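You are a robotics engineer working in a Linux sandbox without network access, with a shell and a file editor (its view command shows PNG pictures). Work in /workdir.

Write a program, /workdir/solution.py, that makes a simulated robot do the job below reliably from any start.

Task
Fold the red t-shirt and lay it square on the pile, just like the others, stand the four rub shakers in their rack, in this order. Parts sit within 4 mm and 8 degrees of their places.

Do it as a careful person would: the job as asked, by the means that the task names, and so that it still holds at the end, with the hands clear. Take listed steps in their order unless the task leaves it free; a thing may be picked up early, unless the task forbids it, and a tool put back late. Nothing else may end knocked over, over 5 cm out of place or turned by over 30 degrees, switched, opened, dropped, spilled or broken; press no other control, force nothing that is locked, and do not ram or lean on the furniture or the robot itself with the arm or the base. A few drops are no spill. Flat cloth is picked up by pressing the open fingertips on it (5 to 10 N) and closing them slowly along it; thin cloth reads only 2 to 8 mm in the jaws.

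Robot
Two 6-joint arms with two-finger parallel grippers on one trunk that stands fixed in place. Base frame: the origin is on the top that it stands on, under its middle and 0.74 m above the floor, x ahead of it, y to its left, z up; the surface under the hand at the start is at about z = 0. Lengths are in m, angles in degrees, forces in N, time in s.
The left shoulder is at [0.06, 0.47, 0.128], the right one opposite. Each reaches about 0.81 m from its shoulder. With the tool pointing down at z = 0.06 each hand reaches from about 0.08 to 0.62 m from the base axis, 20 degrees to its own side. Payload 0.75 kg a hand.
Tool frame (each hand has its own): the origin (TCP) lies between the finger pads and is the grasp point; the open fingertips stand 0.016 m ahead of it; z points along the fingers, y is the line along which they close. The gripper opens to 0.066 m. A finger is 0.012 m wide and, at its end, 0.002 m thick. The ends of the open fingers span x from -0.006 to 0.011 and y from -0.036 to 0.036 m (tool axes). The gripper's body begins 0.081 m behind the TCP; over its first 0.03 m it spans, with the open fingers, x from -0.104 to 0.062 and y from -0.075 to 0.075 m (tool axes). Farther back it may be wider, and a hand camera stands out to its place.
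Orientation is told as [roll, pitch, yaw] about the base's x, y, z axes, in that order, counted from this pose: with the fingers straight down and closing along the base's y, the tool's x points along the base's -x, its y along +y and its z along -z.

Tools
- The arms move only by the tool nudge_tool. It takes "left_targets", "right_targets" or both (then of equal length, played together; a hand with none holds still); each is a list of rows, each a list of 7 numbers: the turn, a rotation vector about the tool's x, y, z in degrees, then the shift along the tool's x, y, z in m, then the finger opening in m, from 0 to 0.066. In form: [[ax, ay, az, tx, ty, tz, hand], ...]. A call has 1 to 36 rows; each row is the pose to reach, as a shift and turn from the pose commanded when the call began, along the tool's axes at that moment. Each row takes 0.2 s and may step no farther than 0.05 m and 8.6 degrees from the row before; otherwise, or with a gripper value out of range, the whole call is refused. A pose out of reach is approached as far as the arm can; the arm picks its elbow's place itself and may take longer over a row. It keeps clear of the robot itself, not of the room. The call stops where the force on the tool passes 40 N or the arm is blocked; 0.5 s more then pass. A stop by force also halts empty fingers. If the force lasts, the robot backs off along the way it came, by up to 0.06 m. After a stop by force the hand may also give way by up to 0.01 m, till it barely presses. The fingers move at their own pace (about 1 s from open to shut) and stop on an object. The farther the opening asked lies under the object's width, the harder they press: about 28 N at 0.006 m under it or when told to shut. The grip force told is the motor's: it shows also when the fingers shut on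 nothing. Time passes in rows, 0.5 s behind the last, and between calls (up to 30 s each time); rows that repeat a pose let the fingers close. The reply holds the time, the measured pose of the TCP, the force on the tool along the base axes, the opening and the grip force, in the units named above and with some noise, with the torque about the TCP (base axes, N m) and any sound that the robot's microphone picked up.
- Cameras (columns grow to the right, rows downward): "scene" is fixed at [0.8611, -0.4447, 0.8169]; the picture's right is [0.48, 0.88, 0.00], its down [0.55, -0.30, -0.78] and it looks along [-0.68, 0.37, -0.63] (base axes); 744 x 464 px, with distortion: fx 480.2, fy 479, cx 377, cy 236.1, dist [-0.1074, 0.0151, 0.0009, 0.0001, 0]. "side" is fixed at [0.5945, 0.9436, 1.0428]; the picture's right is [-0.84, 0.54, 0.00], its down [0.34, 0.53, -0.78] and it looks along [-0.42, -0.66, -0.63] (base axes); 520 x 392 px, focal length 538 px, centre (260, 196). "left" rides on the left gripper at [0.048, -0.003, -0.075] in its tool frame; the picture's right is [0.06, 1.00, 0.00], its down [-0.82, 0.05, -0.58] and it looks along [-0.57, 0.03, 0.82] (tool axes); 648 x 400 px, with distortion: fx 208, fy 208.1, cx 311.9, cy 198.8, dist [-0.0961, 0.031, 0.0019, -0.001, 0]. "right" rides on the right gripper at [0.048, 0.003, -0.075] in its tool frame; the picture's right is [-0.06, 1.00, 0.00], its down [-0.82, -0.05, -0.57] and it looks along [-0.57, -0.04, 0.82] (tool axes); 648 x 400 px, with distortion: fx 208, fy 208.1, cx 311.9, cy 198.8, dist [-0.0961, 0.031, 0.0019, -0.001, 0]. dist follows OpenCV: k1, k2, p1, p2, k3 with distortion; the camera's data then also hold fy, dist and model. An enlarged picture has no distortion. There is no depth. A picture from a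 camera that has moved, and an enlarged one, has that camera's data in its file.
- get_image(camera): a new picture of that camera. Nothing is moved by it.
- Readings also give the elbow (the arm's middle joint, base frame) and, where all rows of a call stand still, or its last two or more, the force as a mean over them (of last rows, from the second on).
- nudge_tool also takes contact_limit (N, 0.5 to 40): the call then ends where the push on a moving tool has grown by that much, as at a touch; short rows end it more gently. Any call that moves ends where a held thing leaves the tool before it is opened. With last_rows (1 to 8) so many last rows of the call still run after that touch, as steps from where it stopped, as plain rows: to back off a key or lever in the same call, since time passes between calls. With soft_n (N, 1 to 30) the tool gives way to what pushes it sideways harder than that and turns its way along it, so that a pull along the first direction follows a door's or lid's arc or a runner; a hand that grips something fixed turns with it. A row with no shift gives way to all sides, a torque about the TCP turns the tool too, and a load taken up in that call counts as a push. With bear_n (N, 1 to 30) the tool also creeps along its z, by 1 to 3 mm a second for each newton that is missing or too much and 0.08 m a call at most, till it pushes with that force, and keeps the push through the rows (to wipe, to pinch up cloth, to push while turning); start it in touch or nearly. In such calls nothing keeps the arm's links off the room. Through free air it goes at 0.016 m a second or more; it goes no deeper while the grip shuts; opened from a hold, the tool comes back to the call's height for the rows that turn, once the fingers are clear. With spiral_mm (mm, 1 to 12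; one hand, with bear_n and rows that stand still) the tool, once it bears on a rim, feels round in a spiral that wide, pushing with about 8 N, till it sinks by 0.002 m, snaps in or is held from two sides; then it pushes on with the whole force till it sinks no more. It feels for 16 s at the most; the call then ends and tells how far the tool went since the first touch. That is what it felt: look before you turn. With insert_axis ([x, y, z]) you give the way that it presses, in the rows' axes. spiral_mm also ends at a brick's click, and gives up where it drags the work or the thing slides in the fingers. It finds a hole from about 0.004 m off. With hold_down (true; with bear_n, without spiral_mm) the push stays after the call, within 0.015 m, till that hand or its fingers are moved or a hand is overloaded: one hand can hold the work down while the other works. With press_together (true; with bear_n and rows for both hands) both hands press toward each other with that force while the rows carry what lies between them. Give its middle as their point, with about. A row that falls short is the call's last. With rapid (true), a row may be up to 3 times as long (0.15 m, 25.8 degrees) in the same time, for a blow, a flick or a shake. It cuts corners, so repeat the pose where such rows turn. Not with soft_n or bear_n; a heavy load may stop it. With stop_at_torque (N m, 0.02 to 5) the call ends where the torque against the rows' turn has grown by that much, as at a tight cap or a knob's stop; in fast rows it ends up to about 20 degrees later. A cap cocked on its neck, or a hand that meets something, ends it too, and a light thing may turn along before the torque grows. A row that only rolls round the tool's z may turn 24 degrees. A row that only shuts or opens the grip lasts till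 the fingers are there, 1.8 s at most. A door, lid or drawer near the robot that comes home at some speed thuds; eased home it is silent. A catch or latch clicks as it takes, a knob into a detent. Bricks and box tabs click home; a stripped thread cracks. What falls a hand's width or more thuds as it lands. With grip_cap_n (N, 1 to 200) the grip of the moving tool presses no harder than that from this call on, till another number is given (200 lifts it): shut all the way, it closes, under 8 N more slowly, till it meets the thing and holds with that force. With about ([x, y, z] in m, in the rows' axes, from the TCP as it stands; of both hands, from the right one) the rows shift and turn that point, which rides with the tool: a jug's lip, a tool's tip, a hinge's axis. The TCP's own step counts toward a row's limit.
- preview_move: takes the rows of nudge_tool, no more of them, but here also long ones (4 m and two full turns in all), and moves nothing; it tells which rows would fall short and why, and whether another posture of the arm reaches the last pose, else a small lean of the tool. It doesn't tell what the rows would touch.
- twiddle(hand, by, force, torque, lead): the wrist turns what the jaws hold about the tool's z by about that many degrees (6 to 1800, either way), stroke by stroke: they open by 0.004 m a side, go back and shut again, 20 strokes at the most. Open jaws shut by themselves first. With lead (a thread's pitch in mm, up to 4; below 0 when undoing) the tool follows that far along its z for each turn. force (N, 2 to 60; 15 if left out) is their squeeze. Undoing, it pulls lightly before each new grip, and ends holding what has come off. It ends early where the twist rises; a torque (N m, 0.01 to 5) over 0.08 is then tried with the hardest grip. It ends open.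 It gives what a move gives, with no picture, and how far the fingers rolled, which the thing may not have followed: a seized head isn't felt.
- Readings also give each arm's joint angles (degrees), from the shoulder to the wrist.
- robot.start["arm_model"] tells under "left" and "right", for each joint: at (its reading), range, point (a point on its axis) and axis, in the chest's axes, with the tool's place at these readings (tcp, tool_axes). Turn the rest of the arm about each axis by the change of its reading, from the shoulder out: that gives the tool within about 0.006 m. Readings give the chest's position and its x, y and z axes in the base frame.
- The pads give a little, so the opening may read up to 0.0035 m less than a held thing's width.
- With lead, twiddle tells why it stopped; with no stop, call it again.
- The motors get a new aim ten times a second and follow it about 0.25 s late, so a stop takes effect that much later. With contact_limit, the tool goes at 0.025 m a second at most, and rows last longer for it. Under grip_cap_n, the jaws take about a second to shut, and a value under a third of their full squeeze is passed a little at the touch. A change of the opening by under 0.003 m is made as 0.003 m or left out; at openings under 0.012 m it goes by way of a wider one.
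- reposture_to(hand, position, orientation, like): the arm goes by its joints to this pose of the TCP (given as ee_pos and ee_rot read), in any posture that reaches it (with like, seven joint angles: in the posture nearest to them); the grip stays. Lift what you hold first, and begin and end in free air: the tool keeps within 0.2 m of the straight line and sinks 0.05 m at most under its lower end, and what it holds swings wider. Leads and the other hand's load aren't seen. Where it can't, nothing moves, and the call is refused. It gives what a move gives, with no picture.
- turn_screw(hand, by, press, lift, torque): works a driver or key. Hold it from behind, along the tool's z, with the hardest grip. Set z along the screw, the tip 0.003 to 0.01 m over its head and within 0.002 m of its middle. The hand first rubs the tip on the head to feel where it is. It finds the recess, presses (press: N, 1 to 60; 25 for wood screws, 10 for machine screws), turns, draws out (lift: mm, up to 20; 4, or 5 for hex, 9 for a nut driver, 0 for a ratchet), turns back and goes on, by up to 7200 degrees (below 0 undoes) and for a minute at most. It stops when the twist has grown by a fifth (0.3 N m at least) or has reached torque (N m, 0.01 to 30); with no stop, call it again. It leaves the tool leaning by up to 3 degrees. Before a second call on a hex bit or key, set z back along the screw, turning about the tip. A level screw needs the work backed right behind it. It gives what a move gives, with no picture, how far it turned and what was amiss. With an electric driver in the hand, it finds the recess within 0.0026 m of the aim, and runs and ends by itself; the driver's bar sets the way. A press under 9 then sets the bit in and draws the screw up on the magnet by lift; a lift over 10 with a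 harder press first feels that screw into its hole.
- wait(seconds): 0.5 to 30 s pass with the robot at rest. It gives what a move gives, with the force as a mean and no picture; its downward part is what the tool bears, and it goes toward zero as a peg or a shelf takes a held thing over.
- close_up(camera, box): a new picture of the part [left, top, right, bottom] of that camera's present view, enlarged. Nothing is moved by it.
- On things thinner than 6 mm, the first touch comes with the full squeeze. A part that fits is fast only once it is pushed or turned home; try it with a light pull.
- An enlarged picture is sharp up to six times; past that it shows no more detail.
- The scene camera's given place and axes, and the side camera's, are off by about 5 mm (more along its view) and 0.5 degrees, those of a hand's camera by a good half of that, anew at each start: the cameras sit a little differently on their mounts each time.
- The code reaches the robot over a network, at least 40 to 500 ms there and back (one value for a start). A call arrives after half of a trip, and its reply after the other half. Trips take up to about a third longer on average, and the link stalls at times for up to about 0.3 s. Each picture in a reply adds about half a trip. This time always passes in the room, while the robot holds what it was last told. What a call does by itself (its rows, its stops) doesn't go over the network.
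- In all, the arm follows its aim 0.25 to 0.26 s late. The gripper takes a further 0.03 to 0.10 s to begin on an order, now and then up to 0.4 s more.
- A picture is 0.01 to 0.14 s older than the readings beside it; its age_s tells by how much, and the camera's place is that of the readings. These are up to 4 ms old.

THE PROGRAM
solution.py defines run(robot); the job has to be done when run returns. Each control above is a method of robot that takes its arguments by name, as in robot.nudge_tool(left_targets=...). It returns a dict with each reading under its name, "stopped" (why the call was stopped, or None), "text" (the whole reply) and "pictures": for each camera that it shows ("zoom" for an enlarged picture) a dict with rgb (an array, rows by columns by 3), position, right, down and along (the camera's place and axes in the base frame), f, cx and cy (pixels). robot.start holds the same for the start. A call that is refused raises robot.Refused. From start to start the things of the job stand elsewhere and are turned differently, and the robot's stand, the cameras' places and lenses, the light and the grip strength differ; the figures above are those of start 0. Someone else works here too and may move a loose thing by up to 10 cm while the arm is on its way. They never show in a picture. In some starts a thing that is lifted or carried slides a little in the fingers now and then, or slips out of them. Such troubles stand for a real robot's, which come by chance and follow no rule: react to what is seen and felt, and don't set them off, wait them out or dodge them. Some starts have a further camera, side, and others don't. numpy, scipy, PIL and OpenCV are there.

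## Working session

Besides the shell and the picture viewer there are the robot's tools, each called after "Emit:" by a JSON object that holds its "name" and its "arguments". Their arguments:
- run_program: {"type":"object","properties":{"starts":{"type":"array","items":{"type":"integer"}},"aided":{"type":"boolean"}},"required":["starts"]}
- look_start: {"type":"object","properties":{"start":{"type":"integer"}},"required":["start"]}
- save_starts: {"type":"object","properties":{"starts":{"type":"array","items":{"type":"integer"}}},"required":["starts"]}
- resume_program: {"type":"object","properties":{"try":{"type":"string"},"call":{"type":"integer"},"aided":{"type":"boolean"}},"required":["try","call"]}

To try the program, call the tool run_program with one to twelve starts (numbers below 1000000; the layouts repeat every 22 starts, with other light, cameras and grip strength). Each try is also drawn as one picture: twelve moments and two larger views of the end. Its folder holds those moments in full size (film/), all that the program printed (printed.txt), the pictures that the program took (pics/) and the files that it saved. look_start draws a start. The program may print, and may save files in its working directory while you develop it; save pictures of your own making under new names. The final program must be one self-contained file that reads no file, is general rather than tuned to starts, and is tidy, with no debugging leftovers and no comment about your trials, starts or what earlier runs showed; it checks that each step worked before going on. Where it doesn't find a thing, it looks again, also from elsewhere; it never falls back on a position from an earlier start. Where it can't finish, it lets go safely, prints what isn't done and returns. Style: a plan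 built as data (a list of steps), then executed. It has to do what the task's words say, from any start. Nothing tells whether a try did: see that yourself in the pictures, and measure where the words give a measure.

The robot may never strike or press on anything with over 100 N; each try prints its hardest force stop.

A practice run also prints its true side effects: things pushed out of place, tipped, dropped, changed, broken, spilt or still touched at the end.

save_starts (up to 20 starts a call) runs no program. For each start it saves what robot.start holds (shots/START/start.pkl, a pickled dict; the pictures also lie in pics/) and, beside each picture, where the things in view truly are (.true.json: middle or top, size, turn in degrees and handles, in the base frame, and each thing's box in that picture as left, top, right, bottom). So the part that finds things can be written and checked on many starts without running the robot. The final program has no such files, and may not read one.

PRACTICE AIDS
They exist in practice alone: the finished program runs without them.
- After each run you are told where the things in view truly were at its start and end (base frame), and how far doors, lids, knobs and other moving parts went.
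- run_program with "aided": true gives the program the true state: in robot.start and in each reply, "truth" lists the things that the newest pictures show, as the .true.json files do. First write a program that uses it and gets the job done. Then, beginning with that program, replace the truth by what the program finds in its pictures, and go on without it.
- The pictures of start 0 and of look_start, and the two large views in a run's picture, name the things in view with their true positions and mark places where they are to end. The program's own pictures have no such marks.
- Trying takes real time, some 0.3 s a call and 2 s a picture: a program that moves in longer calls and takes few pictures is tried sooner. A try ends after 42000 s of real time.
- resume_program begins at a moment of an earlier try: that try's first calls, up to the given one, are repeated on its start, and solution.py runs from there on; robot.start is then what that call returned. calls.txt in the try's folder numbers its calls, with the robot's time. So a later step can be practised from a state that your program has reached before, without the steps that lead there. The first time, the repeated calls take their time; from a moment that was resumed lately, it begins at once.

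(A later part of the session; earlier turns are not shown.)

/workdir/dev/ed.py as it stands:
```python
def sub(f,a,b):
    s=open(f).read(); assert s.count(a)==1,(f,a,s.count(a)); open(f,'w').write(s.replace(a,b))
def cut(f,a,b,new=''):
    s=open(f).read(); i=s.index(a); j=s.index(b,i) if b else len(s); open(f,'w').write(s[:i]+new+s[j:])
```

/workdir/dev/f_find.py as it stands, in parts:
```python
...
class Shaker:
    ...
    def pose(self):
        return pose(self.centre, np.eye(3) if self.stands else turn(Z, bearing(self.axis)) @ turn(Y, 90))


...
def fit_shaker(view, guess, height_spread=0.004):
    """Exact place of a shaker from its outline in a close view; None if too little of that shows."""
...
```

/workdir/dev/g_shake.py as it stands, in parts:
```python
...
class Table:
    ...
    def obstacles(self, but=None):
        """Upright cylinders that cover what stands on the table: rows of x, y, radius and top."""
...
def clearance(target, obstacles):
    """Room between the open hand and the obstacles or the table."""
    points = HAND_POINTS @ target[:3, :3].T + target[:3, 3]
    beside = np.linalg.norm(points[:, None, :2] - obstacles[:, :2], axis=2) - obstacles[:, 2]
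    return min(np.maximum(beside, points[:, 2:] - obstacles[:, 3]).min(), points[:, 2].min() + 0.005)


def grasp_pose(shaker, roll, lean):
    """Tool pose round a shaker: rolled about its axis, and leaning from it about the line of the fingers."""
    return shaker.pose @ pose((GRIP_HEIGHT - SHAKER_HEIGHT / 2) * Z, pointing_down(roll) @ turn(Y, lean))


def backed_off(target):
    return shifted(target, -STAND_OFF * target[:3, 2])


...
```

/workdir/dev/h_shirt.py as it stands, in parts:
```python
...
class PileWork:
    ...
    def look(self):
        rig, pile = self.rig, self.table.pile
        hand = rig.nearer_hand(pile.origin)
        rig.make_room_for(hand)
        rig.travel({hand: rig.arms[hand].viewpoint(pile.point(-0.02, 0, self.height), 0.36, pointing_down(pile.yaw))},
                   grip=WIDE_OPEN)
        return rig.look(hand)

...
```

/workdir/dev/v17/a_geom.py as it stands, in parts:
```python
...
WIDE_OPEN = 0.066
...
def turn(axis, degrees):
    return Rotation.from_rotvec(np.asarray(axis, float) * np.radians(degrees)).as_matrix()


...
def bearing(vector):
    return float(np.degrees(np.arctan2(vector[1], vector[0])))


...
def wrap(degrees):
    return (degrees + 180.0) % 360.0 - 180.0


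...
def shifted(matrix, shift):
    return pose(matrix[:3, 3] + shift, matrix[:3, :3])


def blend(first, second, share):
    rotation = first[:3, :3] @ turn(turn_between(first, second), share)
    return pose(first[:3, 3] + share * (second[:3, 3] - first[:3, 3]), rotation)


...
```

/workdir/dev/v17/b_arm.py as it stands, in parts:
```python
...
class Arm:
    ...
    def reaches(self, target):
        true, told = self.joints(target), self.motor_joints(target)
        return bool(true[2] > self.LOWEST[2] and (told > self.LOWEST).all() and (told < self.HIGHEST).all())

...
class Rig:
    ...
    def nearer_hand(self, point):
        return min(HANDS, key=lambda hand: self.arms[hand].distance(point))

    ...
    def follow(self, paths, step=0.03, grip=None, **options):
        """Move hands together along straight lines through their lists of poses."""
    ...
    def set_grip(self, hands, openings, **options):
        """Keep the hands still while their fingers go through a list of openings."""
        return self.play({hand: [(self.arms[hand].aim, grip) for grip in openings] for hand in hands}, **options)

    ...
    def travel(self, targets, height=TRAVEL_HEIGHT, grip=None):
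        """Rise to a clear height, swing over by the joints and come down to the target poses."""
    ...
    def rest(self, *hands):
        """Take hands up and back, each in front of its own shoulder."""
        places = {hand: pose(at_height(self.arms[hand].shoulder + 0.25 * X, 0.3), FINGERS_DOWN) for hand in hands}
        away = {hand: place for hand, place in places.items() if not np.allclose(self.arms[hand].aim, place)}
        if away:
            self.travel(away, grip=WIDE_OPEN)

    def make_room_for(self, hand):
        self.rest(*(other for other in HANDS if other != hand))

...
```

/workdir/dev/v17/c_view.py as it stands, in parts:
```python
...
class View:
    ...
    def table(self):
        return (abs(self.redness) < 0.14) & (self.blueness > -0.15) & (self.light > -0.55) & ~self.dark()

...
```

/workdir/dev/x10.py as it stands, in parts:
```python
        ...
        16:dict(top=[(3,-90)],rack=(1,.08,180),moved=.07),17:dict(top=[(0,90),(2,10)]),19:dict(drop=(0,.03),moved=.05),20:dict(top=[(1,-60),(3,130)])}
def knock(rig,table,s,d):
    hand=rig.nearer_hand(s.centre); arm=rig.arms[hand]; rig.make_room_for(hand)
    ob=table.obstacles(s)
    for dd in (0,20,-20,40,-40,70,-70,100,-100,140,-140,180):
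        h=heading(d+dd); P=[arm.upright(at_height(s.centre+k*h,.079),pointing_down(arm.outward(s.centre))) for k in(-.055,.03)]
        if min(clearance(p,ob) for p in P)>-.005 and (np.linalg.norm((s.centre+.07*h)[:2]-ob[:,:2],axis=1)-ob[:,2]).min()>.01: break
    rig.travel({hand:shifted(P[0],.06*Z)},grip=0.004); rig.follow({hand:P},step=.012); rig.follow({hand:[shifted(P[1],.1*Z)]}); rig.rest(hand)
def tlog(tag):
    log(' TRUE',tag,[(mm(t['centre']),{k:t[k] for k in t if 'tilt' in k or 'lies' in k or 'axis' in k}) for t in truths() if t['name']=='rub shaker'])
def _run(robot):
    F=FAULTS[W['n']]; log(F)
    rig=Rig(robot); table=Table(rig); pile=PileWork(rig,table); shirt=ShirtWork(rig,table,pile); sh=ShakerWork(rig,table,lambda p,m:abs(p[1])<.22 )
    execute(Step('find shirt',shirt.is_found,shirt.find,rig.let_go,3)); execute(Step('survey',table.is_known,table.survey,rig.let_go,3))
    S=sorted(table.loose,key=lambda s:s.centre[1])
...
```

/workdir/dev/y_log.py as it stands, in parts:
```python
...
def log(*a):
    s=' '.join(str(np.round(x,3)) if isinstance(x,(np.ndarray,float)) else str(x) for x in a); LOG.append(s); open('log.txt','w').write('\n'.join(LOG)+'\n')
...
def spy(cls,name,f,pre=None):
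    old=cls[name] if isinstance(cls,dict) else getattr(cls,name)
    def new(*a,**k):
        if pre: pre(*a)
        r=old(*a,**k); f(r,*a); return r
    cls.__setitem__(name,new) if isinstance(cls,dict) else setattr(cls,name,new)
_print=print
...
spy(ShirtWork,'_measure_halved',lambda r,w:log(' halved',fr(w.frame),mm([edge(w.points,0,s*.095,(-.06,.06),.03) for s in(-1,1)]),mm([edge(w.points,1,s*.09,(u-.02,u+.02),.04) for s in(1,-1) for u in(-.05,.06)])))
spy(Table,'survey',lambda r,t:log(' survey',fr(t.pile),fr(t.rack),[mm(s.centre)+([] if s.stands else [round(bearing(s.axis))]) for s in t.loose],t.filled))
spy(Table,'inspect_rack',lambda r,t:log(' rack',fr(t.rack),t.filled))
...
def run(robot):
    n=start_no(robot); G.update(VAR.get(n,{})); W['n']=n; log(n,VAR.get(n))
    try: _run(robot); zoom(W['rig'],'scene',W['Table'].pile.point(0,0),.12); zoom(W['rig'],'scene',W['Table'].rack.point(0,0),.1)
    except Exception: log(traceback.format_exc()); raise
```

Emit:
{"name": "run_program", "arguments": {"starts": [0,3,4,5,8,9,13,15,16,17,19,20], "aided": true}}

```text
start 0: the program crashed; ended at 106 s after 80 calls; force stops 0; side effects: none; picture: runs/018_start0/film.png
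truly, at the start (base frame, m): red t-shirt middle [0.305, -0.05, 0.002], its own corners (two of the hem, then the upper outer ends) [[0.505, 0.107, 0.002], [0.515, -0.194, 0.003], [0.212, -0.284, 0.003], [0.196, 0.176, 0.003]], the middle of its top edge [0.125, -0.057, 0.002], 100% lying open; rub shaker middle [0.208, -0.424, 0.046], turned 27.0 degrees; rub shaker middle [0.227, -0.566, 0.046], turned 57.0 degrees; rub shaker middle [0.006, 0.283, 0.046], turned -51.0 degrees; rub shaker middle [0.117, 0.256, 0.046], turned -150.0 degrees; folded red t-shirt middle [0.355, 0.302, 0.051], turned 73.0 degrees; display rack middle [0.36, -0.395, 0.014], turned 90.0 degrees; folded red t-shirt middle [0.363, 0.301, 0.03], turned 74.0 degrees; folded red t-shirt middle [0.359, 0.308, 0.01], turned 71.0 degrees
truly, at the end (base frame, m): red t-shirt middle [0.305, -0.05, 0.002], its own corners (two of the hem, then the upper outer ends) [[0.505, 0.107, 0.002], [0.515, -0.194, 0.003], [0.212, -0.284, 0.003], [0.196, 0.176, 0.003]], the middle of its top edge [0.125, -0.057, 0.002], 100% lying open; rub shaker middle [0.208, -0.424, 0.046], turned 27.0 degrees; rub shaker middle [0.272, -0.517, 0.046], turned 75.0 degrees; rub shaker middle [-0.051, 0.26, 0.046], turned -52.0 degrees; rub shaker middle [0.117, 0.256, 0.046], turned -150.0 degrees; display rack middle [0.36, -0.395, 0.014], turned 90.0 degrees; folded red t-shirt middle [0.355, 0.302, 0.051], turned 73.0 degrees; folded red t-shirt middle [0.363, 0.301, 0.03], turned 74.0 degrees; folded red t-shirt middle [0.359, 0.308, 0.01], turned 71.0 degrees
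Traceback (most recent call last):
  File "solution.py", line 1781, in run
    try: _run(robot); zoom(W['rig'],'scene',W['Table'].pile.point(0,0),.12); zoom(W['rig'],'scene',W['Table'].rack.point(0,0),.1)
         ~~~~^^^^^^^
  File "solution.py", line 1803, in _run
    if 'top' in F: sh.look_again(); tlog('knocked')
                   ~~~~~~~~~~~~~^^
  File "solution.py", line 1150, in look_again
    self.table.survey([SURVEY_VIEWS + FURTHER_VIEWS])
    ~~~~~~~~~~~~~~~~~^^^^^^^^^^^^^^^^^^^^^^^^^^^^^^^^
  File "solution.py", line 1735, in new
    r=old(*a,**k); f(r,*a); return r
                   ~^^^^^^
TypeError: <lambda>() takes 2 positional arguments but 3 were given

start 3: the program crashed; ended at 100 s after 80 calls; force stops 0; side effects: none; picture: runs/018_start3/film.png
truly, at the start (base frame, m): red t-shirt middle [0.296, -0.059, 0.002], its own corners (two of the hem, then the upper outer ends) [[0.496, 0.098, 0.002], [0.506, -0.203, 0.002], [0.203, -0.293, 0.003], [0.187, 0.167, 0.003]], the middle of its top edge [0.116, -0.066, 0.002], 100% lying open; rub shaker middle [0.199, -0.448, 0.046], turned -53.0 degrees; rub shaker middle [0.131, -0.28, 0.046], turned -46.0 degrees; rub shaker middle [0.215, 0.248, 0.046], turned 139.0 degrees; rub shaker middle [0.15, 0.346, 0.046], turned -175.0 degrees; display rack middle [0.36, -0.395, 0.014], turned 90.0 degrees; folded red t-shirt middle [0.394, 0.285, 0.051], turned 104.0 degrees; folded red t-shirt middle [0.4, 0.283, 0.03], turned 105.0 degrees; folded red t-shirt middle [0.393, 0.287, 0.01], turned 103.0 degrees
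truly, at the end (base frame, m): red t-shirt middle [0.296, -0.059, 0.002], its own corners (two of the hem, then the upper outer ends) [[0.496, 0.098, 0.002], [0.506, -0.203, 0.002], [0.203, -0.293, 0.003], [0.187, 0.167, 0.003]], the middle of its top edge [0.116, -0.066, 0.002], 100% lying open; rub shaker middle [0.199, -0.448, 0.046], turned -53.0 degrees; rub shaker middle [0.105, -0.235, 0.046], turned -43.0 degrees; rub shaker middle [0.263, 0.209, 0.046], turned 122.0 degrees; rub shaker middle [0.15, 0.346, 0.046], turned -175.0 degrees; display rack middle [0.36, -0.395, 0.014], turned 90.0 degrees; folded red t-shirt middle [0.394, 0.285, 0.051], turned 104.0 degrees; folded red t-shirt middle [0.4, 0.283, 0.03], turned 105.0 degrees; folded red t-shirt middle [0.393, 0.287, 0.01], turned 103.0 degrees
Traceback (most recent call last):
  File "solution.py", line 1781, in run
    try: _run(robot); zoom(W['rig'],'scene',W['Table'].pile.point(0,0),.12); zoom(W['rig'],'scene',W['Table'].rack.point(0,0),.1)
         ~~~~^^^^^^^
  File "solution.py", line 1803, in _run
    if 'top' in F: sh.look_again(); tlog('knocked')
                   ~~~~~~~~~~~~~^^
  File "solution.py", line 1150, in look_again
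    self.table.survey([SURVEY_VIEWS + FURTHER_VIEWS])
    ~~~~~~~~~~~~~~~~~^^^^^^^^^^^^^^^^^^^^^^^^^^^^^^^^
  File "solution.py", line 1735, in new
    r=old(*a,**k); f(r,*a); return r
                   ~^^^^^^
TypeError: <lambda>() takes 2 positional arguments but 3 were given

start 4: the program crashed; ended at 92 s after 76 calls; force stops 0; side effects: none; picture: runs/018_start4/film.png
truly, at the start (base frame, m): red t-shirt middle [0.279, 0.039, 0.002], its own corners (two of the hem, then the upper outer ends) [[0.479, 0.196, 0.002], [0.489, -0.105, 0.002], [0.185, -0.194, 0.003], [0.171, 0.266, 0.003]], the middle of its top edge [0.099, 0.033, 0.002], 100% lying open; rub shaker middle [0.111, -0.325, 0.046], turned 63.0 degrees; rub shaker middle [0.219, -0.252, 0.046], turned -172.0 degrees; rub shaker middle [0.244, 0.577, 0.046], turned -36.0 degrees; rub shaker middle [0.191, 0.43, 0.046], turned -39.0 degrees; folded red t-shirt middle [0.368, 0.386, 0.051], turned 68.0 degrees; display rack middle [0.36, -0.295, 0.014], turned 90.0 degrees; folded red t-shirt middle [0.377, 0.384, 0.03], turned 69.0 degrees; folded red t-shirt middle [0.373, 0.392, 0.01], turned 67.0 degrees
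truly, at the end (base frame, m): red t-shirt middle [0.279, 0.039, 0.002], its own corners (two of the hem, then the upper outer ends) [[0.479, 0.196, 0.002], [0.489, -0.105, 0.002], [0.185, -0.194, 0.003], [0.171, 0.266, 0.003]], the middle of its top edge [0.099, 0.033, 0.002], 100% lying open; rub shaker middle [0.153, -0.348, 0.046], turned 66.0 degrees; rub shaker middle [0.219, -0.252, 0.046], turned -172.0 degrees; rub shaker middle [0.244, 0.577, 0.046], turned -36.0 degrees; rub shaker middle [0.191, 0.43, 0.046], turned -39.0 degrees; display rack middle [0.36, -0.295, 0.014], turned 90.0 degrees; folded red t-shirt middle [0.368, 0.386, 0.051], turned 68.0 degrees; folded red t-shirt middle [0.377, 0.384, 0.03], turned 69.0 degrees; folded red t-shirt middle [0.373, 0.392, 0.01], turned 67.0 degrees
Traceback (most recent call last):
  File "solution.py", line 1781, in run
    try: _run(robot); zoom(W['rig'],'scene',W['Table'].pile.point(0,0),.12); zoom(W['rig'],'scene',W['Table'].rack.point(0,0),.1)
         ~~~~^^^^^^^
  File "solution.py", line 1803, in _run
    if 'top' in F: sh.look_again(); tlog('knocked')
                   ~~~~~~~~~~~~~^^
  File "solution.py", line 1150, in look_again
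    self.table.survey([SURVEY_VIEWS + FURTHER_VIEWS])
    ~~~~~~~~~~~~~~~~~^^^^^^^^^^^^^^^^^^^^^^^^^^^^^^^^
  File "solution.py", line 1735, in new
    r=old(*a,**k); f(r,*a); return r
                   ~^^^^^^
TypeError: <lambda>() takes 2 positional arguments but 3 were given

start 5: the program crashed; ended at 108 s after 76 calls; force stops 0; side effects: none; picture: runs/018_start5/film.png
truly, at the start (base frame, m): red t-shirt middle [0.315, 0.046, 0.002], its own corners (two of the hem, then the upper outer ends) [[0.517, 0.201, 0.002], [0.523, -0.1, 0.002], [0.219, -0.187, 0.003], [0.209, 0.274, 0.003]], the middle of its top edge [0.135, 0.042, 0.002], 100% lying open; rub shaker middle [0.155, -0.193, 0.046], turned 143.0 degrees; rub shaker middle [0.222, -0.395, 0.046], turned -79.0 degrees; rub shaker middle [0.045, 0.29, 0.046], turned -48.0 degrees; rub shaker middle [0.154, 0.329, 0.046], turned 112.0 degrees; display rack middle [0.36, -0.295, 0.014], turned 90.0 degrees; folded red t-shirt middle [0.392, 0.378, 0.051], turned 100.0 degrees; folded red t-shirt middle [0.398, 0.376, 0.03], turned 101.0 degrees; folded red t-shirt middle [0.391, 0.38, 0.01], turned 98.0 degrees
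truly, at the end (base frame, m): red t-shirt middle [0.315, 0.046, 0.002], its own corners (two of the hem, then the upper outer ends) [[0.517, 0.201, 0.002], [0.523, -0.1, 0.002], [0.219, -0.187, 0.003], [0.209, 0.274, 0.003]], the middle of its top edge [0.135, 0.042, 0.002], 100% lying open; rub shaker middle [0.155, -0.193, 0.046], turned 143.0 degrees; rub shaker middle [0.222, -0.395, 0.046], turned -79.0 degrees; rub shaker middle [0.045, 0.29, 0.046], turned -48.0 degrees; rub shaker middle [0.191, 0.375, 0.046], turned 92.0 degrees; display rack middle [0.36, -0.295, 0.014], turned 90.0 degrees; folded red t-shirt middle [0.392, 0.378, 0.051], turned 100.0 degrees; folded red t-shirt middle [0.398, 0.376, 0.03], turned 101.0 degrees; folded red t-shirt middle [0.391, 0.38, 0.01], turned 98.0 degrees
Traceback (most recent call last):
  File "solution.py", line 1781, in run
    try: _run(robot); zoom(W['rig'],'scene',W['Table'].pile.point(0,0),.12); zoom(W['rig'],'scene',W['Table'].rack.point(0,0),.1)
         ~~~~^^^^^^^
  File "solution.py", line 1803, in _run
    if 'top' in F: sh.look_again(); tlog('knocked')
                   ~~~~~~~~~~~~~^^
  File "solution.py", line 1150, in look_again
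    self.table.survey([SURVEY_VIEWS + FURTHER_VIEWS])
    ~~~~~~~~~~~~~~~~~^^^^^^^^^^^^^^^^^^^^^^^^^^^^^^^^
  File "solution.py", line 1735, in new
    r=old(*a,**k); f(r,*a); return r
                   ~^^^^^^
TypeError: <lambda>() takes 2 positional arguments but 3 were given

start 8: the program crashed; ended at 111 s after 80 calls; force stops 0; side effects: none; picture: runs/018_start8/film.png
truly, at the start (base frame, m): red t-shirt middle [0.305, -0.1, 0.002], its own corners (two of the hem, then the upper outer ends) [[0.505, 0.057, 0.002], [0.515, -0.244, 0.003], [0.212, -0.334, 0.003], [0.196, 0.126, 0.003]], the middle of its top edge [0.125, -0.107, 0.002], 100% lying open; rub shaker middle [0.234, -0.536, 0.046], turned -170.0 degrees; rub shaker middle [0.194, -0.377, 0.046], turned 82.0 degrees; rub shaker middle [0.047, 0.167, 0.046], turned -93.0 degrees; rub shaker middle [0.196, 0.349, 0.046], turned 159.0 degrees; folded red t-shirt middle [0.391, 0.302, 0.051], turned 97.0 degrees; display rack middle [0.36, -0.445, 0.014], turned 90.0 degrees; folded red t-shirt middle [0.397, 0.3, 0.03], turned 98.0 degrees; folded red t-shirt middle [0.39, 0.305, 0.01], turned 96.0 degrees
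truly, at the end (base frame, m): red t-shirt middle [0.305, -0.1, 0.002], its own corners (two of the hem, then the upper outer ends) [[0.505, 0.057, 0.002], [0.515, -0.244, 0.003], [0.212, -0.334, 0.003], [0.196, 0.126, 0.003]], the middle of its top edge [0.125, -0.107, 0.002], 100% lying open; rub shaker middle [0.234, -0.536, 0.046], turned -170.0 degrees; rub shaker middle [0.144, -0.345, 0.046], turned 61.0 degrees; rub shaker middle [0.047, 0.167, 0.046], turned -93.0 degrees; rub shaker middle [0.252, 0.338, 0.046], turned 141.0 degrees; display rack middle [0.36, -0.445, 0.014], turned 90.0 degrees; folded red t-shirt middle [0.391, 0.302, 0.051], turned 97.0 degrees; folded red t-shirt middle [0.397, 0.3, 0.03], turned 98.0 degrees; folded red t-shirt middle [0.39, 0.305, 0.01], turned 96.0 degrees
Traceback (most recent call last):
  File "solution.py", line 1781, in run
    try: _run(robot); zoom(W['rig'],'scene',W['Table'].pile.point(0,0),.12); zoom(W['rig'],'scene',W['Table'].rack.point(0,0),.1)
         ~~~~^^^^^^^
  File "solution.py", line 1803, in _run
    if 'top' in F: sh.look_again(); tlog('knocked')
                   ~~~~~~~~~~~~~^^
  File "solution.py", line 1150, in look_again
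    self.table.survey([SURVEY_VIEWS + FURTHER_VIEWS])
    ~~~~~~~~~~~~~~~~~^^^^^^^^^^^^^^^^^^^^^^^^^^^^^^^^
  File "solution.py", line 1735, in new
    r=old(*a,**k); f(r,*a); return r
                   ~^^^^^^
TypeError: <lambda>() takes 2 positional arguments but 3 were given

start 9: the program crashed; ended at 84 s after 76 calls; force stops 0; side effects: none; picture: runs/018_start9/film.png
truly, at the start (base frame, m): red t-shirt middle [0.287, 0.048, 0.002], its own corners (two of the hem, then the upper outer ends) [[0.484, 0.209, 0.002], [0.5, -0.091, 0.002], [0.199, -0.188, 0.003], [0.174, 0.272, 0.003]], the middle of its top edge [0.107, 0.038, 0.002], 100% lying open; rub shaker middle [0.239, -0.361, 0.046], turned 12.0 degrees; rub shaker middle [0.135, -0.26, 0.046], turned 161.0 degrees; rub shaker middle [0.024, 0.311, 0.046], turned 152.0 degrees; rub shaker middle [0.326, 0.245, 0.046], turned -52.0 degrees; display rack middle [0.36, -0.295, 0.014], turned 90.0 degrees; folded red t-shirt middle [0.394, 0.425, 0.051], turned 91.0 degrees; folded red t-shirt middle [0.399, 0.424, 0.03], turned 92.0 degrees; folded red t-shirt middle [0.393, 0.43, 0.01], turned 89.0 degrees
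truly, at the end (base frame, m): red t-shirt middle [0.287, 0.048, 0.002], its own corners (two of the hem, then the upper outer ends) [[0.484, 0.209, 0.002], [0.5, -0.091, 0.002], [0.199, -0.188, 0.003], [0.174, 0.272, 0.003]], the middle of its top edge [0.107, 0.038, 0.002], 100% lying open; rub shaker middle [0.239, -0.361, 0.046], turned 12.0 degrees; rub shaker middle [0.135, -0.26, 0.046], turned 161.0 degrees; rub shaker middle [0.024, 0.311, 0.046], turned 152.0 degrees; rub shaker middle [0.302, 0.304, 0.046], turned -48.0 degrees; display rack middle [0.36, -0.295, 0.014], turned 90.0 degrees; folded red t-shirt middle [0.394, 0.425, 0.051], turned 91.0 degrees; folded red t-shirt middle [0.399, 0.424, 0.03], turned 92.0 degrees; folded red t-shirt middle [0.393, 0.43, 0.01], turned 89.0 degrees
Traceback (most recent call last):
  File "solution.py", line 1781, in run
    try: _run(robot); zoom(W['rig'],'scene',W['Table'].pile.point(0,0),.12); zoom(W['rig'],'scene',W['Table'].rack.point(0,0),.1)
         ~~~~^^^^^^^
  File "solution.py", line 1803, in _run
    if 'top' in F: sh.look_again(); tlog('knocked')
                   ~~~~~~~~~~~~~^^
  File "solution.py", line 1150, in look_again
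    self.table.survey([SURVEY_VIEWS + FURTHER_VIEWS])
    ~~~~~~~~~~~~~~~~~^^^^^^^^^^^^^^^^^^^^^^^^^^^^^^^^
  File "solution.py", line 1735, in new
    r=old(*a,**k); f(r,*a); return r
                   ~^^^^^^
TypeError: <lambda>() takes 2 positional arguments but 3 were given

start 13: the program crashed; ended at 115 s after 76 calls; force stops 0; side effects: none; picture: runs/018_start13/film.png
truly, at the start (base frame, m): red t-shirt middle [0.305, 0.05, 0.002], its own corners (two of the hem, then the upper outer ends) [[0.505, 0.207, 0.002], [0.515, -0.094, 0.003], [0.212, -0.184, 0.003], [0.196, 0.276, 0.003]], the middle of its top edge [0.125, 0.043, 0.002], 100% lying open; rub shaker middle [0.159, -0.35, 0.046], turned 138.0 degrees; rub shaker middle [0.108, -0.192, 0.046], turned -15.0 degrees; rub shaker middle [0.322, 0.53, 0.046], turned -139.0 degrees; rub shaker middle [0.082, 0.305, 0.046], turned -93.0 degrees; display rack middle [0.36, -0.295, 0.014], turned 90.0 degrees; folded red t-shirt middle [0.401, 0.364, 0.051], turned 91.0 degrees; folded red t-shirt middle [0.407, 0.363, 0.03], turned 92.0 degrees; folded red t-shirt middle [0.4, 0.369, 0.01], turned 89.0 degrees
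truly, at the end (base frame, m): red t-shirt middle [0.305, 0.05, 0.002], its own corners (two of the hem, then the upper outer ends) [[0.505, 0.207, 0.002], [0.515, -0.094, 0.003], [0.212, -0.184, 0.003], [0.196, 0.276, 0.003]], the middle of its top edge [0.125, 0.043, 0.002], 100% lying open; rub shaker middle [0.099, -0.332, 0.046], turned 124.0 degrees; rub shaker middle [0.108, -0.192, 0.046], turned -15.0 degrees; rub shaker middle [0.322, 0.53, 0.046], turned -139.0 degrees; rub shaker middle [0.082, 0.305, 0.046], turned -93.0 degrees; display rack middle [0.36, -0.295, 0.014], turned 90.0 degrees; folded red t-shirt middle [0.401, 0.364, 0.051], turned 91.0 degrees; folded red t-shirt middle [0.407, 0.363, 0.03], turned 92.0 degrees; folded red t-shirt middle [0.4, 0.369, 0.01], turned 89.0 degrees
Traceback (most recent call last):
  File "solution.py", line 1781, in run
    try: _run(robot); zoom(W['rig'],'scene',W['Table'].pile.point(0,0),.12); zoom(W['rig'],'scene',W['Table'].rack.point(0,0),.1)
         ~~~~^^^^^^^
  File "solution.py", line 1803, in _run
    if 'top' in F: sh.look_again(); tlog('knocked')
                   ~~~~~~~~~~~~~^^
  File "solution.py", line 1150, in look_again
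    self.table.survey([SURVEY_VIEWS + FURTHER_VIEWS])
    ~~~~~~~~~~~~~~~~~^^^^^^^^^^^^^^^^^^^^^^^^^^^^^^^^
  File "solution.py", line 1735, in new
    r=old(*a,**k); f(r,*a); return r
                   ~^^^^^^
TypeError: <lambda>() takes 2 positional arguments but 3 were given

start 15: the program crashed; ended at 125 s after 80 calls; force stops 0; side effects: none; picture: runs/018_start15/film.png
truly, at the start (base frame, m): red t-shirt middle [0.305, 0.05, 0.002], its own corners (two of the hem, then the upper outer ends) [[0.505, 0.207, 0.002], [0.515, -0.094, 0.003], [0.212, -0.184, 0.003], [0.196, 0.276, 0.003]], the middle of its top edge [0.125, 0.043, 0.002], 100% lying open; rub shaker middle [0.221, -0.342, 0.046], turned 5.0 degrees; rub shaker middle [0.133, -0.249, 0.046], turned -148.0 degrees; rub shaker middle [0.204, 0.322, 0.046], turned 81.0 degrees; rub shaker middle [0.232, 0.501, 0.046], turned 19.0 degrees; display rack middle [0.36, -0.295, 0.014], turned 90.0 degrees; folded red t-shirt middle [0.397, 0.41, 0.051], turned 86.0 degrees; folded red t-shirt middle [0.403, 0.41, 0.03], turned 87.0 degrees; folded red t-shirt middle [0.398, 0.416, 0.01], turned 85.0 degrees
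truly, at the end (base frame, m): red t-shirt middle [0.305, 0.05, 0.002], its own corners (two of the hem, then the upper outer ends) [[0.505, 0.207, 0.002], [0.515, -0.094, 0.003], [0.212, -0.184, 0.003], [0.197, 0.274, 0.006]], the middle of its top edge [0.125, 0.043, 0.002], 100% lying open; rub shaker middle [0.221, -0.342, 0.046], turned 5.0 degrees; rub shaker middle [0.195, -0.226, 0.046], turned -149.0 degrees; rub shaker middle [0.169, 0.272, 0.046], turned 69.0 degrees; rub shaker middle [0.232, 0.501, 0.046], turned 19.0 degrees; display rack middle [0.36, -0.295, 0.014], turned 90.0 degrees; folded red t-shirt middle [0.397, 0.41, 0.051], turned 86.0 degrees; folded red t-shirt middle [0.403, 0.41, 0.03], turned 87.0 degrees; folded red t-shirt middle [0.398, 0.416, 0.01], turned 85.0 degrees
Traceback (most recent call last):
  File "solution.py", line 1781, in run
    try: _run(robot); zoom(W['rig'],'scene',W['Table'].pile.point(0,0),.12); zoom(W['rig'],'scene',W['Table'].rack.point(0,0),.1)
         ~~~~^^^^^^^
  File "solution.py", line 1803, in _run
    if 'top' in F: sh.look_again(); tlog('knocked')
                   ~~~~~~~~~~~~~^^
  File "solution.py", line 1150, in look_again
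    self.table.survey([SURVEY_VIEWS + FURTHER_VIEWS])
    ~~~~~~~~~~~~~~~~~^^^^^^^^^^^^^^^^^^^^^^^^^^^^^^^^
  File "solution.py", line 1735, in new
    r=old(*a,**k); f(r,*a); return r
                   ~^^^^^^
TypeError: <lambda>() takes 2 positional arguments but 3 were given

start 16: the program crashed; ended at 118 s after 76 calls; force stops 0; side effects: none; picture: runs/018_start16/film.png
truly, at the start (base frame, m): red t-shirt middle [0.305, -0.05, 0.002], its own corners (two of the hem, then the upper outer ends) [[0.505, 0.108, 0.002], [0.515, -0.194, 0.003], [0.212, -0.284, 0.003], [0.196, 0.176, 0.003]], the middle of its top edge [0.125, -0.056, 0.002], 100% lying open; rub shaker middle [0.397, -0.524, 0.046], turned 91.0 degrees; rub shaker middle [0.113, -0.26, 0.046], turned -47.0 degrees; rub shaker middle [0.061, 0.276, 0.046], turned 166.0 degrees; rub shaker middle [0.179, 0.357, 0.046], turned -170.0 degrees; display rack middle [0.36, -0.395, 0.014], turned 90.0 degrees; folded red t-shirt middle [0.373, 0.321, 0.051], turned 89.0 degrees; folded red t-shirt middle [0.378, 0.321, 0.03], turned 91.0 degrees; folded red t-shirt middle [0.372, 0.327, 0.01], turned 88.0 degrees
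truly, at the end (base frame, m): red t-shirt middle [0.305, -0.05, 0.002], its own corners (two of the hem, then the upper outer ends) [[0.505, 0.108, 0.002], [0.515, -0.194, 0.003], [0.212, -0.284, 0.003], [0.196, 0.176, 0.003]], the middle of its top edge [0.125, -0.056, 0.002], 100% lying open; rub shaker middle [0.397, -0.524, 0.046], turned 91.0 degrees; rub shaker middle [0.113, -0.26, 0.046], turned -47.0 degrees; rub shaker middle [0.061, 0.276, 0.046], turned 166.0 degrees; rub shaker middle [0.158, 0.296, 0.046], turned -176.0 degrees; display rack middle [0.36, -0.395, 0.014], turned 90.0 degrees; folded red t-shirt middle [0.373, 0.321, 0.051], turned 89.0 degrees; folded red t-shirt middle [0.378, 0.321, 0.03], turned 91.0 degrees; folded red t-shirt middle [0.372, 0.327, 0.01], turned 88.0 degrees
Traceback (most recent call last):
  File "solution.py", line 1781, in run
    try: _run(robot); zoom(W['rig'],'scene',W['Table'].pile.point(0,0),.12); zoom(W['rig'],'scene',W['Table'].rack.point(0,0),.1)
         ~~~~^^^^^^^
  File "solution.py", line 1803, in _run
    if 'top' in F: sh.look_again(); tlog('knocked')
                   ~~~~~~~~~~~~~^^
  File "solution.py", line 1150, in look_again
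    self.table.survey([SURVEY_VIEWS + FURTHER_VIEWS])
    ~~~~~~~~~~~~~~~~~^^^^^^^^^^^^^^^^^^^^^^^^^^^^^^^^
  File "solution.py", line 1735, in new
    r=old(*a,**k); f(r,*a); return r
                   ~^^^^^^
TypeError: <lambda>() takes 2 positional arguments but 3 were given

start 17: the program crashed; ended at 91 s after 80 calls; force stops 0; side effects: none; picture: runs/018_start17/film.png
truly, at the start (base frame, m): red t-shirt middle [0.275, -0.052, 0.002], its own corners (two of the hem, then the upper outer ends) [[0.478, 0.102, 0.002], [0.483, -0.199, 0.003], [0.178, -0.284, 0.003], [0.17, 0.176, 0.003]], the middle of its top edge [0.095, -0.055, 0.002], 100% lying open; rub shaker middle [0.228, -0.348, 0.046], turned -76.0 degrees; rub shaker middle [0.108, -0.318, 0.046], turned 121.0 degrees; rub shaker middle [0.117, 0.21, 0.046], turned -90.0 degrees; rub shaker middle [0.207, 0.338, 0.046], turned -19.0 degrees; display rack middle [0.36, -0.395, 0.014], turned 90.0 degrees; folded red t-shirt middle [0.401, 0.294, 0.051], turned 100.0 degrees; folded red t-shirt middle [0.407, 0.292, 0.03], turned 101.0 degrees; folded red t-shirt middle [0.399, 0.296, 0.01], turned 99.0 degrees
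truly, at the end (base frame, m): red t-shirt middle [0.275, -0.052, 0.002], its own corners (two of the hem, then the upper outer ends) [[0.478, 0.102, 0.002], [0.483, -0.199, 0.002], [0.178, -0.284, 0.003], [0.17, 0.176, 0.003]], the middle of its top edge [0.095, -0.055, 0.002], 100% lying open; rub shaker middle [0.231, -0.292, 0.046], turned -81.0 degrees; rub shaker middle [0.108, -0.318, 0.046], turned 121.0 degrees; rub shaker middle [0.169, 0.218, 0.046], turned -90.0 degrees; rub shaker middle [0.207, 0.338, 0.046], turned -19.0 degrees; display rack middle [0.36, -0.395, 0.014], turned 90.0 degrees; folded red t-shirt middle [0.401, 0.294, 0.051], turned 100.0 degrees; folded red t-shirt middle [0.407, 0.292, 0.03], turned 101.0 degrees; folded red t-shirt middle [0.399, 0.296, 0.01], turned 99.0 degrees
Traceback (most recent call last):
  File "solution.py", line 1781, in run
    try: _run(robot); zoom(W['rig'],'scene',W['Table'].pile.point(0,0),.12); zoom(W['rig'],'scene',W['Table'].rack.point(0,0),.1)
         ~~~~^^^^^^^
  File "solution.py", line 1803, in _run
    if 'top' in F: sh.look_again(); tlog('knocked')
                   ~~~~~~~~~~~~~^^
  File "solution.py", line 1150, in look_again
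    self.table.survey([SURVEY_VIEWS + FURTHER_VIEWS])
    ~~~~~~~~~~~~~~~~~^^^^^^^^^^^^^^^^^^^^^^^^^^^^^^^^
  File "solution.py", line 1735, in new
    r=old(*a,**k); f(r,*a); return r
                   ~^^^^^^
TypeError: <lambda>() takes 2 positional arguments but 3 were given

start 19: the program crashed; ended at 86 s after 80 calls; force stops 0; side effects: none; picture: runs/018_start19/film.png
truly, at the start (base frame, m): red t-shirt middle [0.27, 0.044, 0.002], its own corners (two of the hem, then the upper outer ends) [[0.465, 0.207, 0.002], [0.485, -0.093, 0.002], [0.185, -0.193, 0.003], [0.154, 0.267, 0.003]], the middle of its top edge [0.091, 0.032, 0.002], 100% lying open; rub shaker middle [0.209, -0.367, 0.046], turned 169.0 degrees; rub shaker middle [0.208, -0.271, 0.046], turned 74.0 degrees; rub shaker middle [0.086, 0.314, 0.046], turned -86.0 degrees; rub shaker middle [0.226, 0.466, 0.046], turned 28.0 degrees; display rack middle [0.36, -0.295, 0.014], turned 90.0 degrees; folded red t-shirt middle [0.412, 0.427, 0.051], turned 91.0 degrees; folded red t-shirt middle [0.418, 0.427, 0.03], turned 92.0 degrees; folded red t-shirt middle [0.411, 0.433, 0.01], turned 89.0 degrees
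truly, at the end (base frame, m): red t-shirt middle [0.27, 0.044, 0.002], its own corners (two of the hem, then the upper outer ends) [[0.465, 0.207, 0.002], [0.485, -0.093, 0.002], [0.185, -0.193, 0.003], [0.154, 0.267, 0.003]], the middle of its top edge [0.091, 0.032, 0.002], 100% lying open; rub shaker middle [0.209, -0.367, 0.046], turned 169.0 degrees; rub shaker middle [0.208, -0.271, 0.046], turned 74.0 degrees; rub shaker middle [0.086, 0.314, 0.046], turned -86.0 degrees; rub shaker middle [0.226, 0.466, 0.046], turned 28.0 degrees; display rack middle [0.36, -0.295, 0.014], turned 90.0 degrees; folded red t-shirt middle [0.412, 0.427, 0.051], turned 91.0 degrees; folded red t-shirt middle [0.418, 0.427, 0.03], turned 92.0 degrees; folded red t-shirt middle [0.411, 0.433, 0.01], turned 89.0 degrees
rack: a shaker is not where it was
Traceback (most recent call last):
  File "solution.py", line 1781, in run
    try: _run(robot); zoom(W['rig'],'scene',W['Table'].pile.point(0,0),.12); zoom(W['rig'],'scene',W['Table'].rack.point(0,0),.1)
         ~~~~^^^^^^^
  File "solution.py", line 1823, in _run
    execute(Step('rack',done,advance,sh.look_again,8)); rig.let_go(); tlog('end')
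    ~~~~~~~^^^^^^^^^^^^^^^^^^^^^^^^^^^^^^^^^^^^^^^^^^^
  File "solution.py", line 1735, in new
    r=old(*a,**k); f(r,*a); return r
  File "solution.py", line 1661, in execute
    step.look_again()
    ~~~~~~~~~~~~~~~^^
  File "solution.py", line 1150, in look_again
    self.table.survey([SURVEY_VIEWS + FURTHER_VIEWS])
    ~~~~~~~~~~~~~~~~~^^^^^^^^^^^^^^^^^^^^^^^^^^^^^^^^
  File "solution.py", line 1735, in new
    r=old(*a,**k); f(r,*a); return r
                   ~^^^^^^
TypeError: <lambda>() takes 2 positional arguments but 3 were given

start 20: the program crashed; ended at 143 s after 99 calls; force stops 0; side effects: none; picture: runs/018_start20/film.png
truly, at the start (base frame, m): red t-shirt middle [0.255, -0.05, 0.002], its own corners (two of the hem, then the upper outer ends) [[0.455, 0.108, 0.002], [0.465, -0.194, 0.003], [0.162, -0.284, 0.003], [0.146, 0.176, 0.003]], the middle of its top edge [0.075, -0.056, 0.002], 100% lying open; rub shaker middle [0.038, -0.332, 0.046], turned 63.0 degrees; rub shaker middle [0.073, -0.253, 0.046], turned -136.0 degrees; rub shaker middle [0.033, 0.16, 0.046], turned -104.0 degrees; rub shaker middle [0.069, 0.27, 0.046], turned -106.0 degrees; display rack middle [0.31, -0.395, 0.014], turned 90.0 degrees; folded red t-shirt middle [0.312, 0.296, 0.051], turned 92.0 degrees; folded red t-shirt middle [0.318, 0.295, 0.03], turned 93.0 degrees; folded red t-shirt middle [0.311, 0.302, 0.01], turned 91.0 degrees
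truly, at the end (base frame, m): red t-shirt middle [0.255, -0.05, 0.002], its own corners (two of the hem, then the upper outer ends) [[0.455, 0.108, 0.002], [0.465, -0.194, 0.003], [0.162, -0.284, 0.003], [0.146, 0.176, 0.003]], the middle of its top edge [0.075, -0.056, 0.002], 100% lying open; rub shaker middle [0.038, -0.332, 0.046], turned 63.0 degrees; rub shaker middle [0.1, -0.3, 0.046], turned -135.0 degrees; rub shaker middle [0.033, 0.16, 0.046], turned -104.0 degrees; rub shaker middle [0.037, 0.331, 0.046], turned -138.0 degrees; display rack middle [0.31, -0.395, 0.014], turned 90.0 degrees; folded red t-shirt middle [0.312, 0.296, 0.051], turned 92.0 degrees; folded red t-shirt middle [0.318, 0.295, 0.03], turned 93.0 degrees; folded red t-shirt middle [0.311, 0.302, 0.01], turned 91.0 degrees
Traceback (most recent call last):
  File "solution.py", line 1781, in run
    try: _run(robot); zoom(W['rig'],'scene',W['Table'].pile.point(0,0),.12); zoom(W['rig'],'scene',W['Table'].rack.point(0,0),.1)
         ~~~~^^^^^^^
  File "solution.py", line 1803, in _run
    if 'top' in F: sh.look_again(); tlog('knocked')
                   ~~~~~~~~~~~~~^^
  File "solution.py", line 1150, in look_again
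    self.table.survey([SURVEY_VIEWS + FURTHER_VIEWS])
    ~~~~~~~~~~~~~~~~~^^^^^^^^^^^^^^^^^^^^^^^^^^^^^^^^
  File "solution.py", line 1735, in new
    r=old(*a,**k); f(r,*a); return r
                   ~^^^^^^
TypeError: <lambda>() takes 2 positional arguments but 3 were given
```

```bash
cd /workdir/dev; python3 - <<'E'
from ed import *
sub('y_log.py',"spy(Table,'survey',lambda r,t:","spy(Table,'survey',lambda r,t,*a:")
sub('y_log.py',"    except Exception: log(traceback.format_exc()); raise","    except Exception: log(traceback.format_exc()); _print('DEV CRASH')")
cut('x10.py','def knock(','def tlog(','''def knock(rig,table,s,d):
    hand=rig.nearer_hand(s.centre); arm=rig.arms[hand]; rig.make_room_for(hand); ob=table.obstacles(s); opts=[]
    for roll in range(-180,180,10):
        for lean,tilt in ((0,48),(0,-48),(20,-48),(-20,48)):
            T=grasp_pose(s,roll,lean); U=pose(T[:3,3],T[:3,:3]@turn(Y,tilt)); cap=U[:3,:3]@T[:3,:3].T@Z
            if all(arm.reaches(p) and clearance(p,ob)>0 for p in (T,backed_off(T),U,backed_off(U),shifted(U,.02*Z))): opts.append((abs(wrap(bearing(cap)-d)),roll,lean,tilt))
    if not opts: return log(' no knock')
    _,roll,lean,tilt=min(opts)
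    rig.travel({hand:backed_off(grasp_pose(s,roll,lean))},grip=WIDE_OPEN); s2=fit_shaker(rig.look(hand),s) or s
    T=grasp_pose(s2,roll,lean); U=pose(T[:3,3],T[:3,:3]@turn(Y,tilt))
    rig.follow({hand:[blend(backed_off(T),T,.25),T]},step=.012); rig.set_grip([hand],[0.0])
    rig.follow({hand:[shifted(T,.015*Z),shifted(U,.015*Z),shifted(U,.002*Z)]},step=.02); rig.set_grip([hand],[WIDE_OPEN]*3); rig.follow({hand:[backed_off(U)]}); rig.rest(hand)
''')
sub('x10.py',"{k:t[k] for k in t if 'tilt' in k or 'lies' in k or 'axis' in k}","t.get('tilt')")
E
./mkf y_log.py x10.py
```

```text
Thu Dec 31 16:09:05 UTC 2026
```

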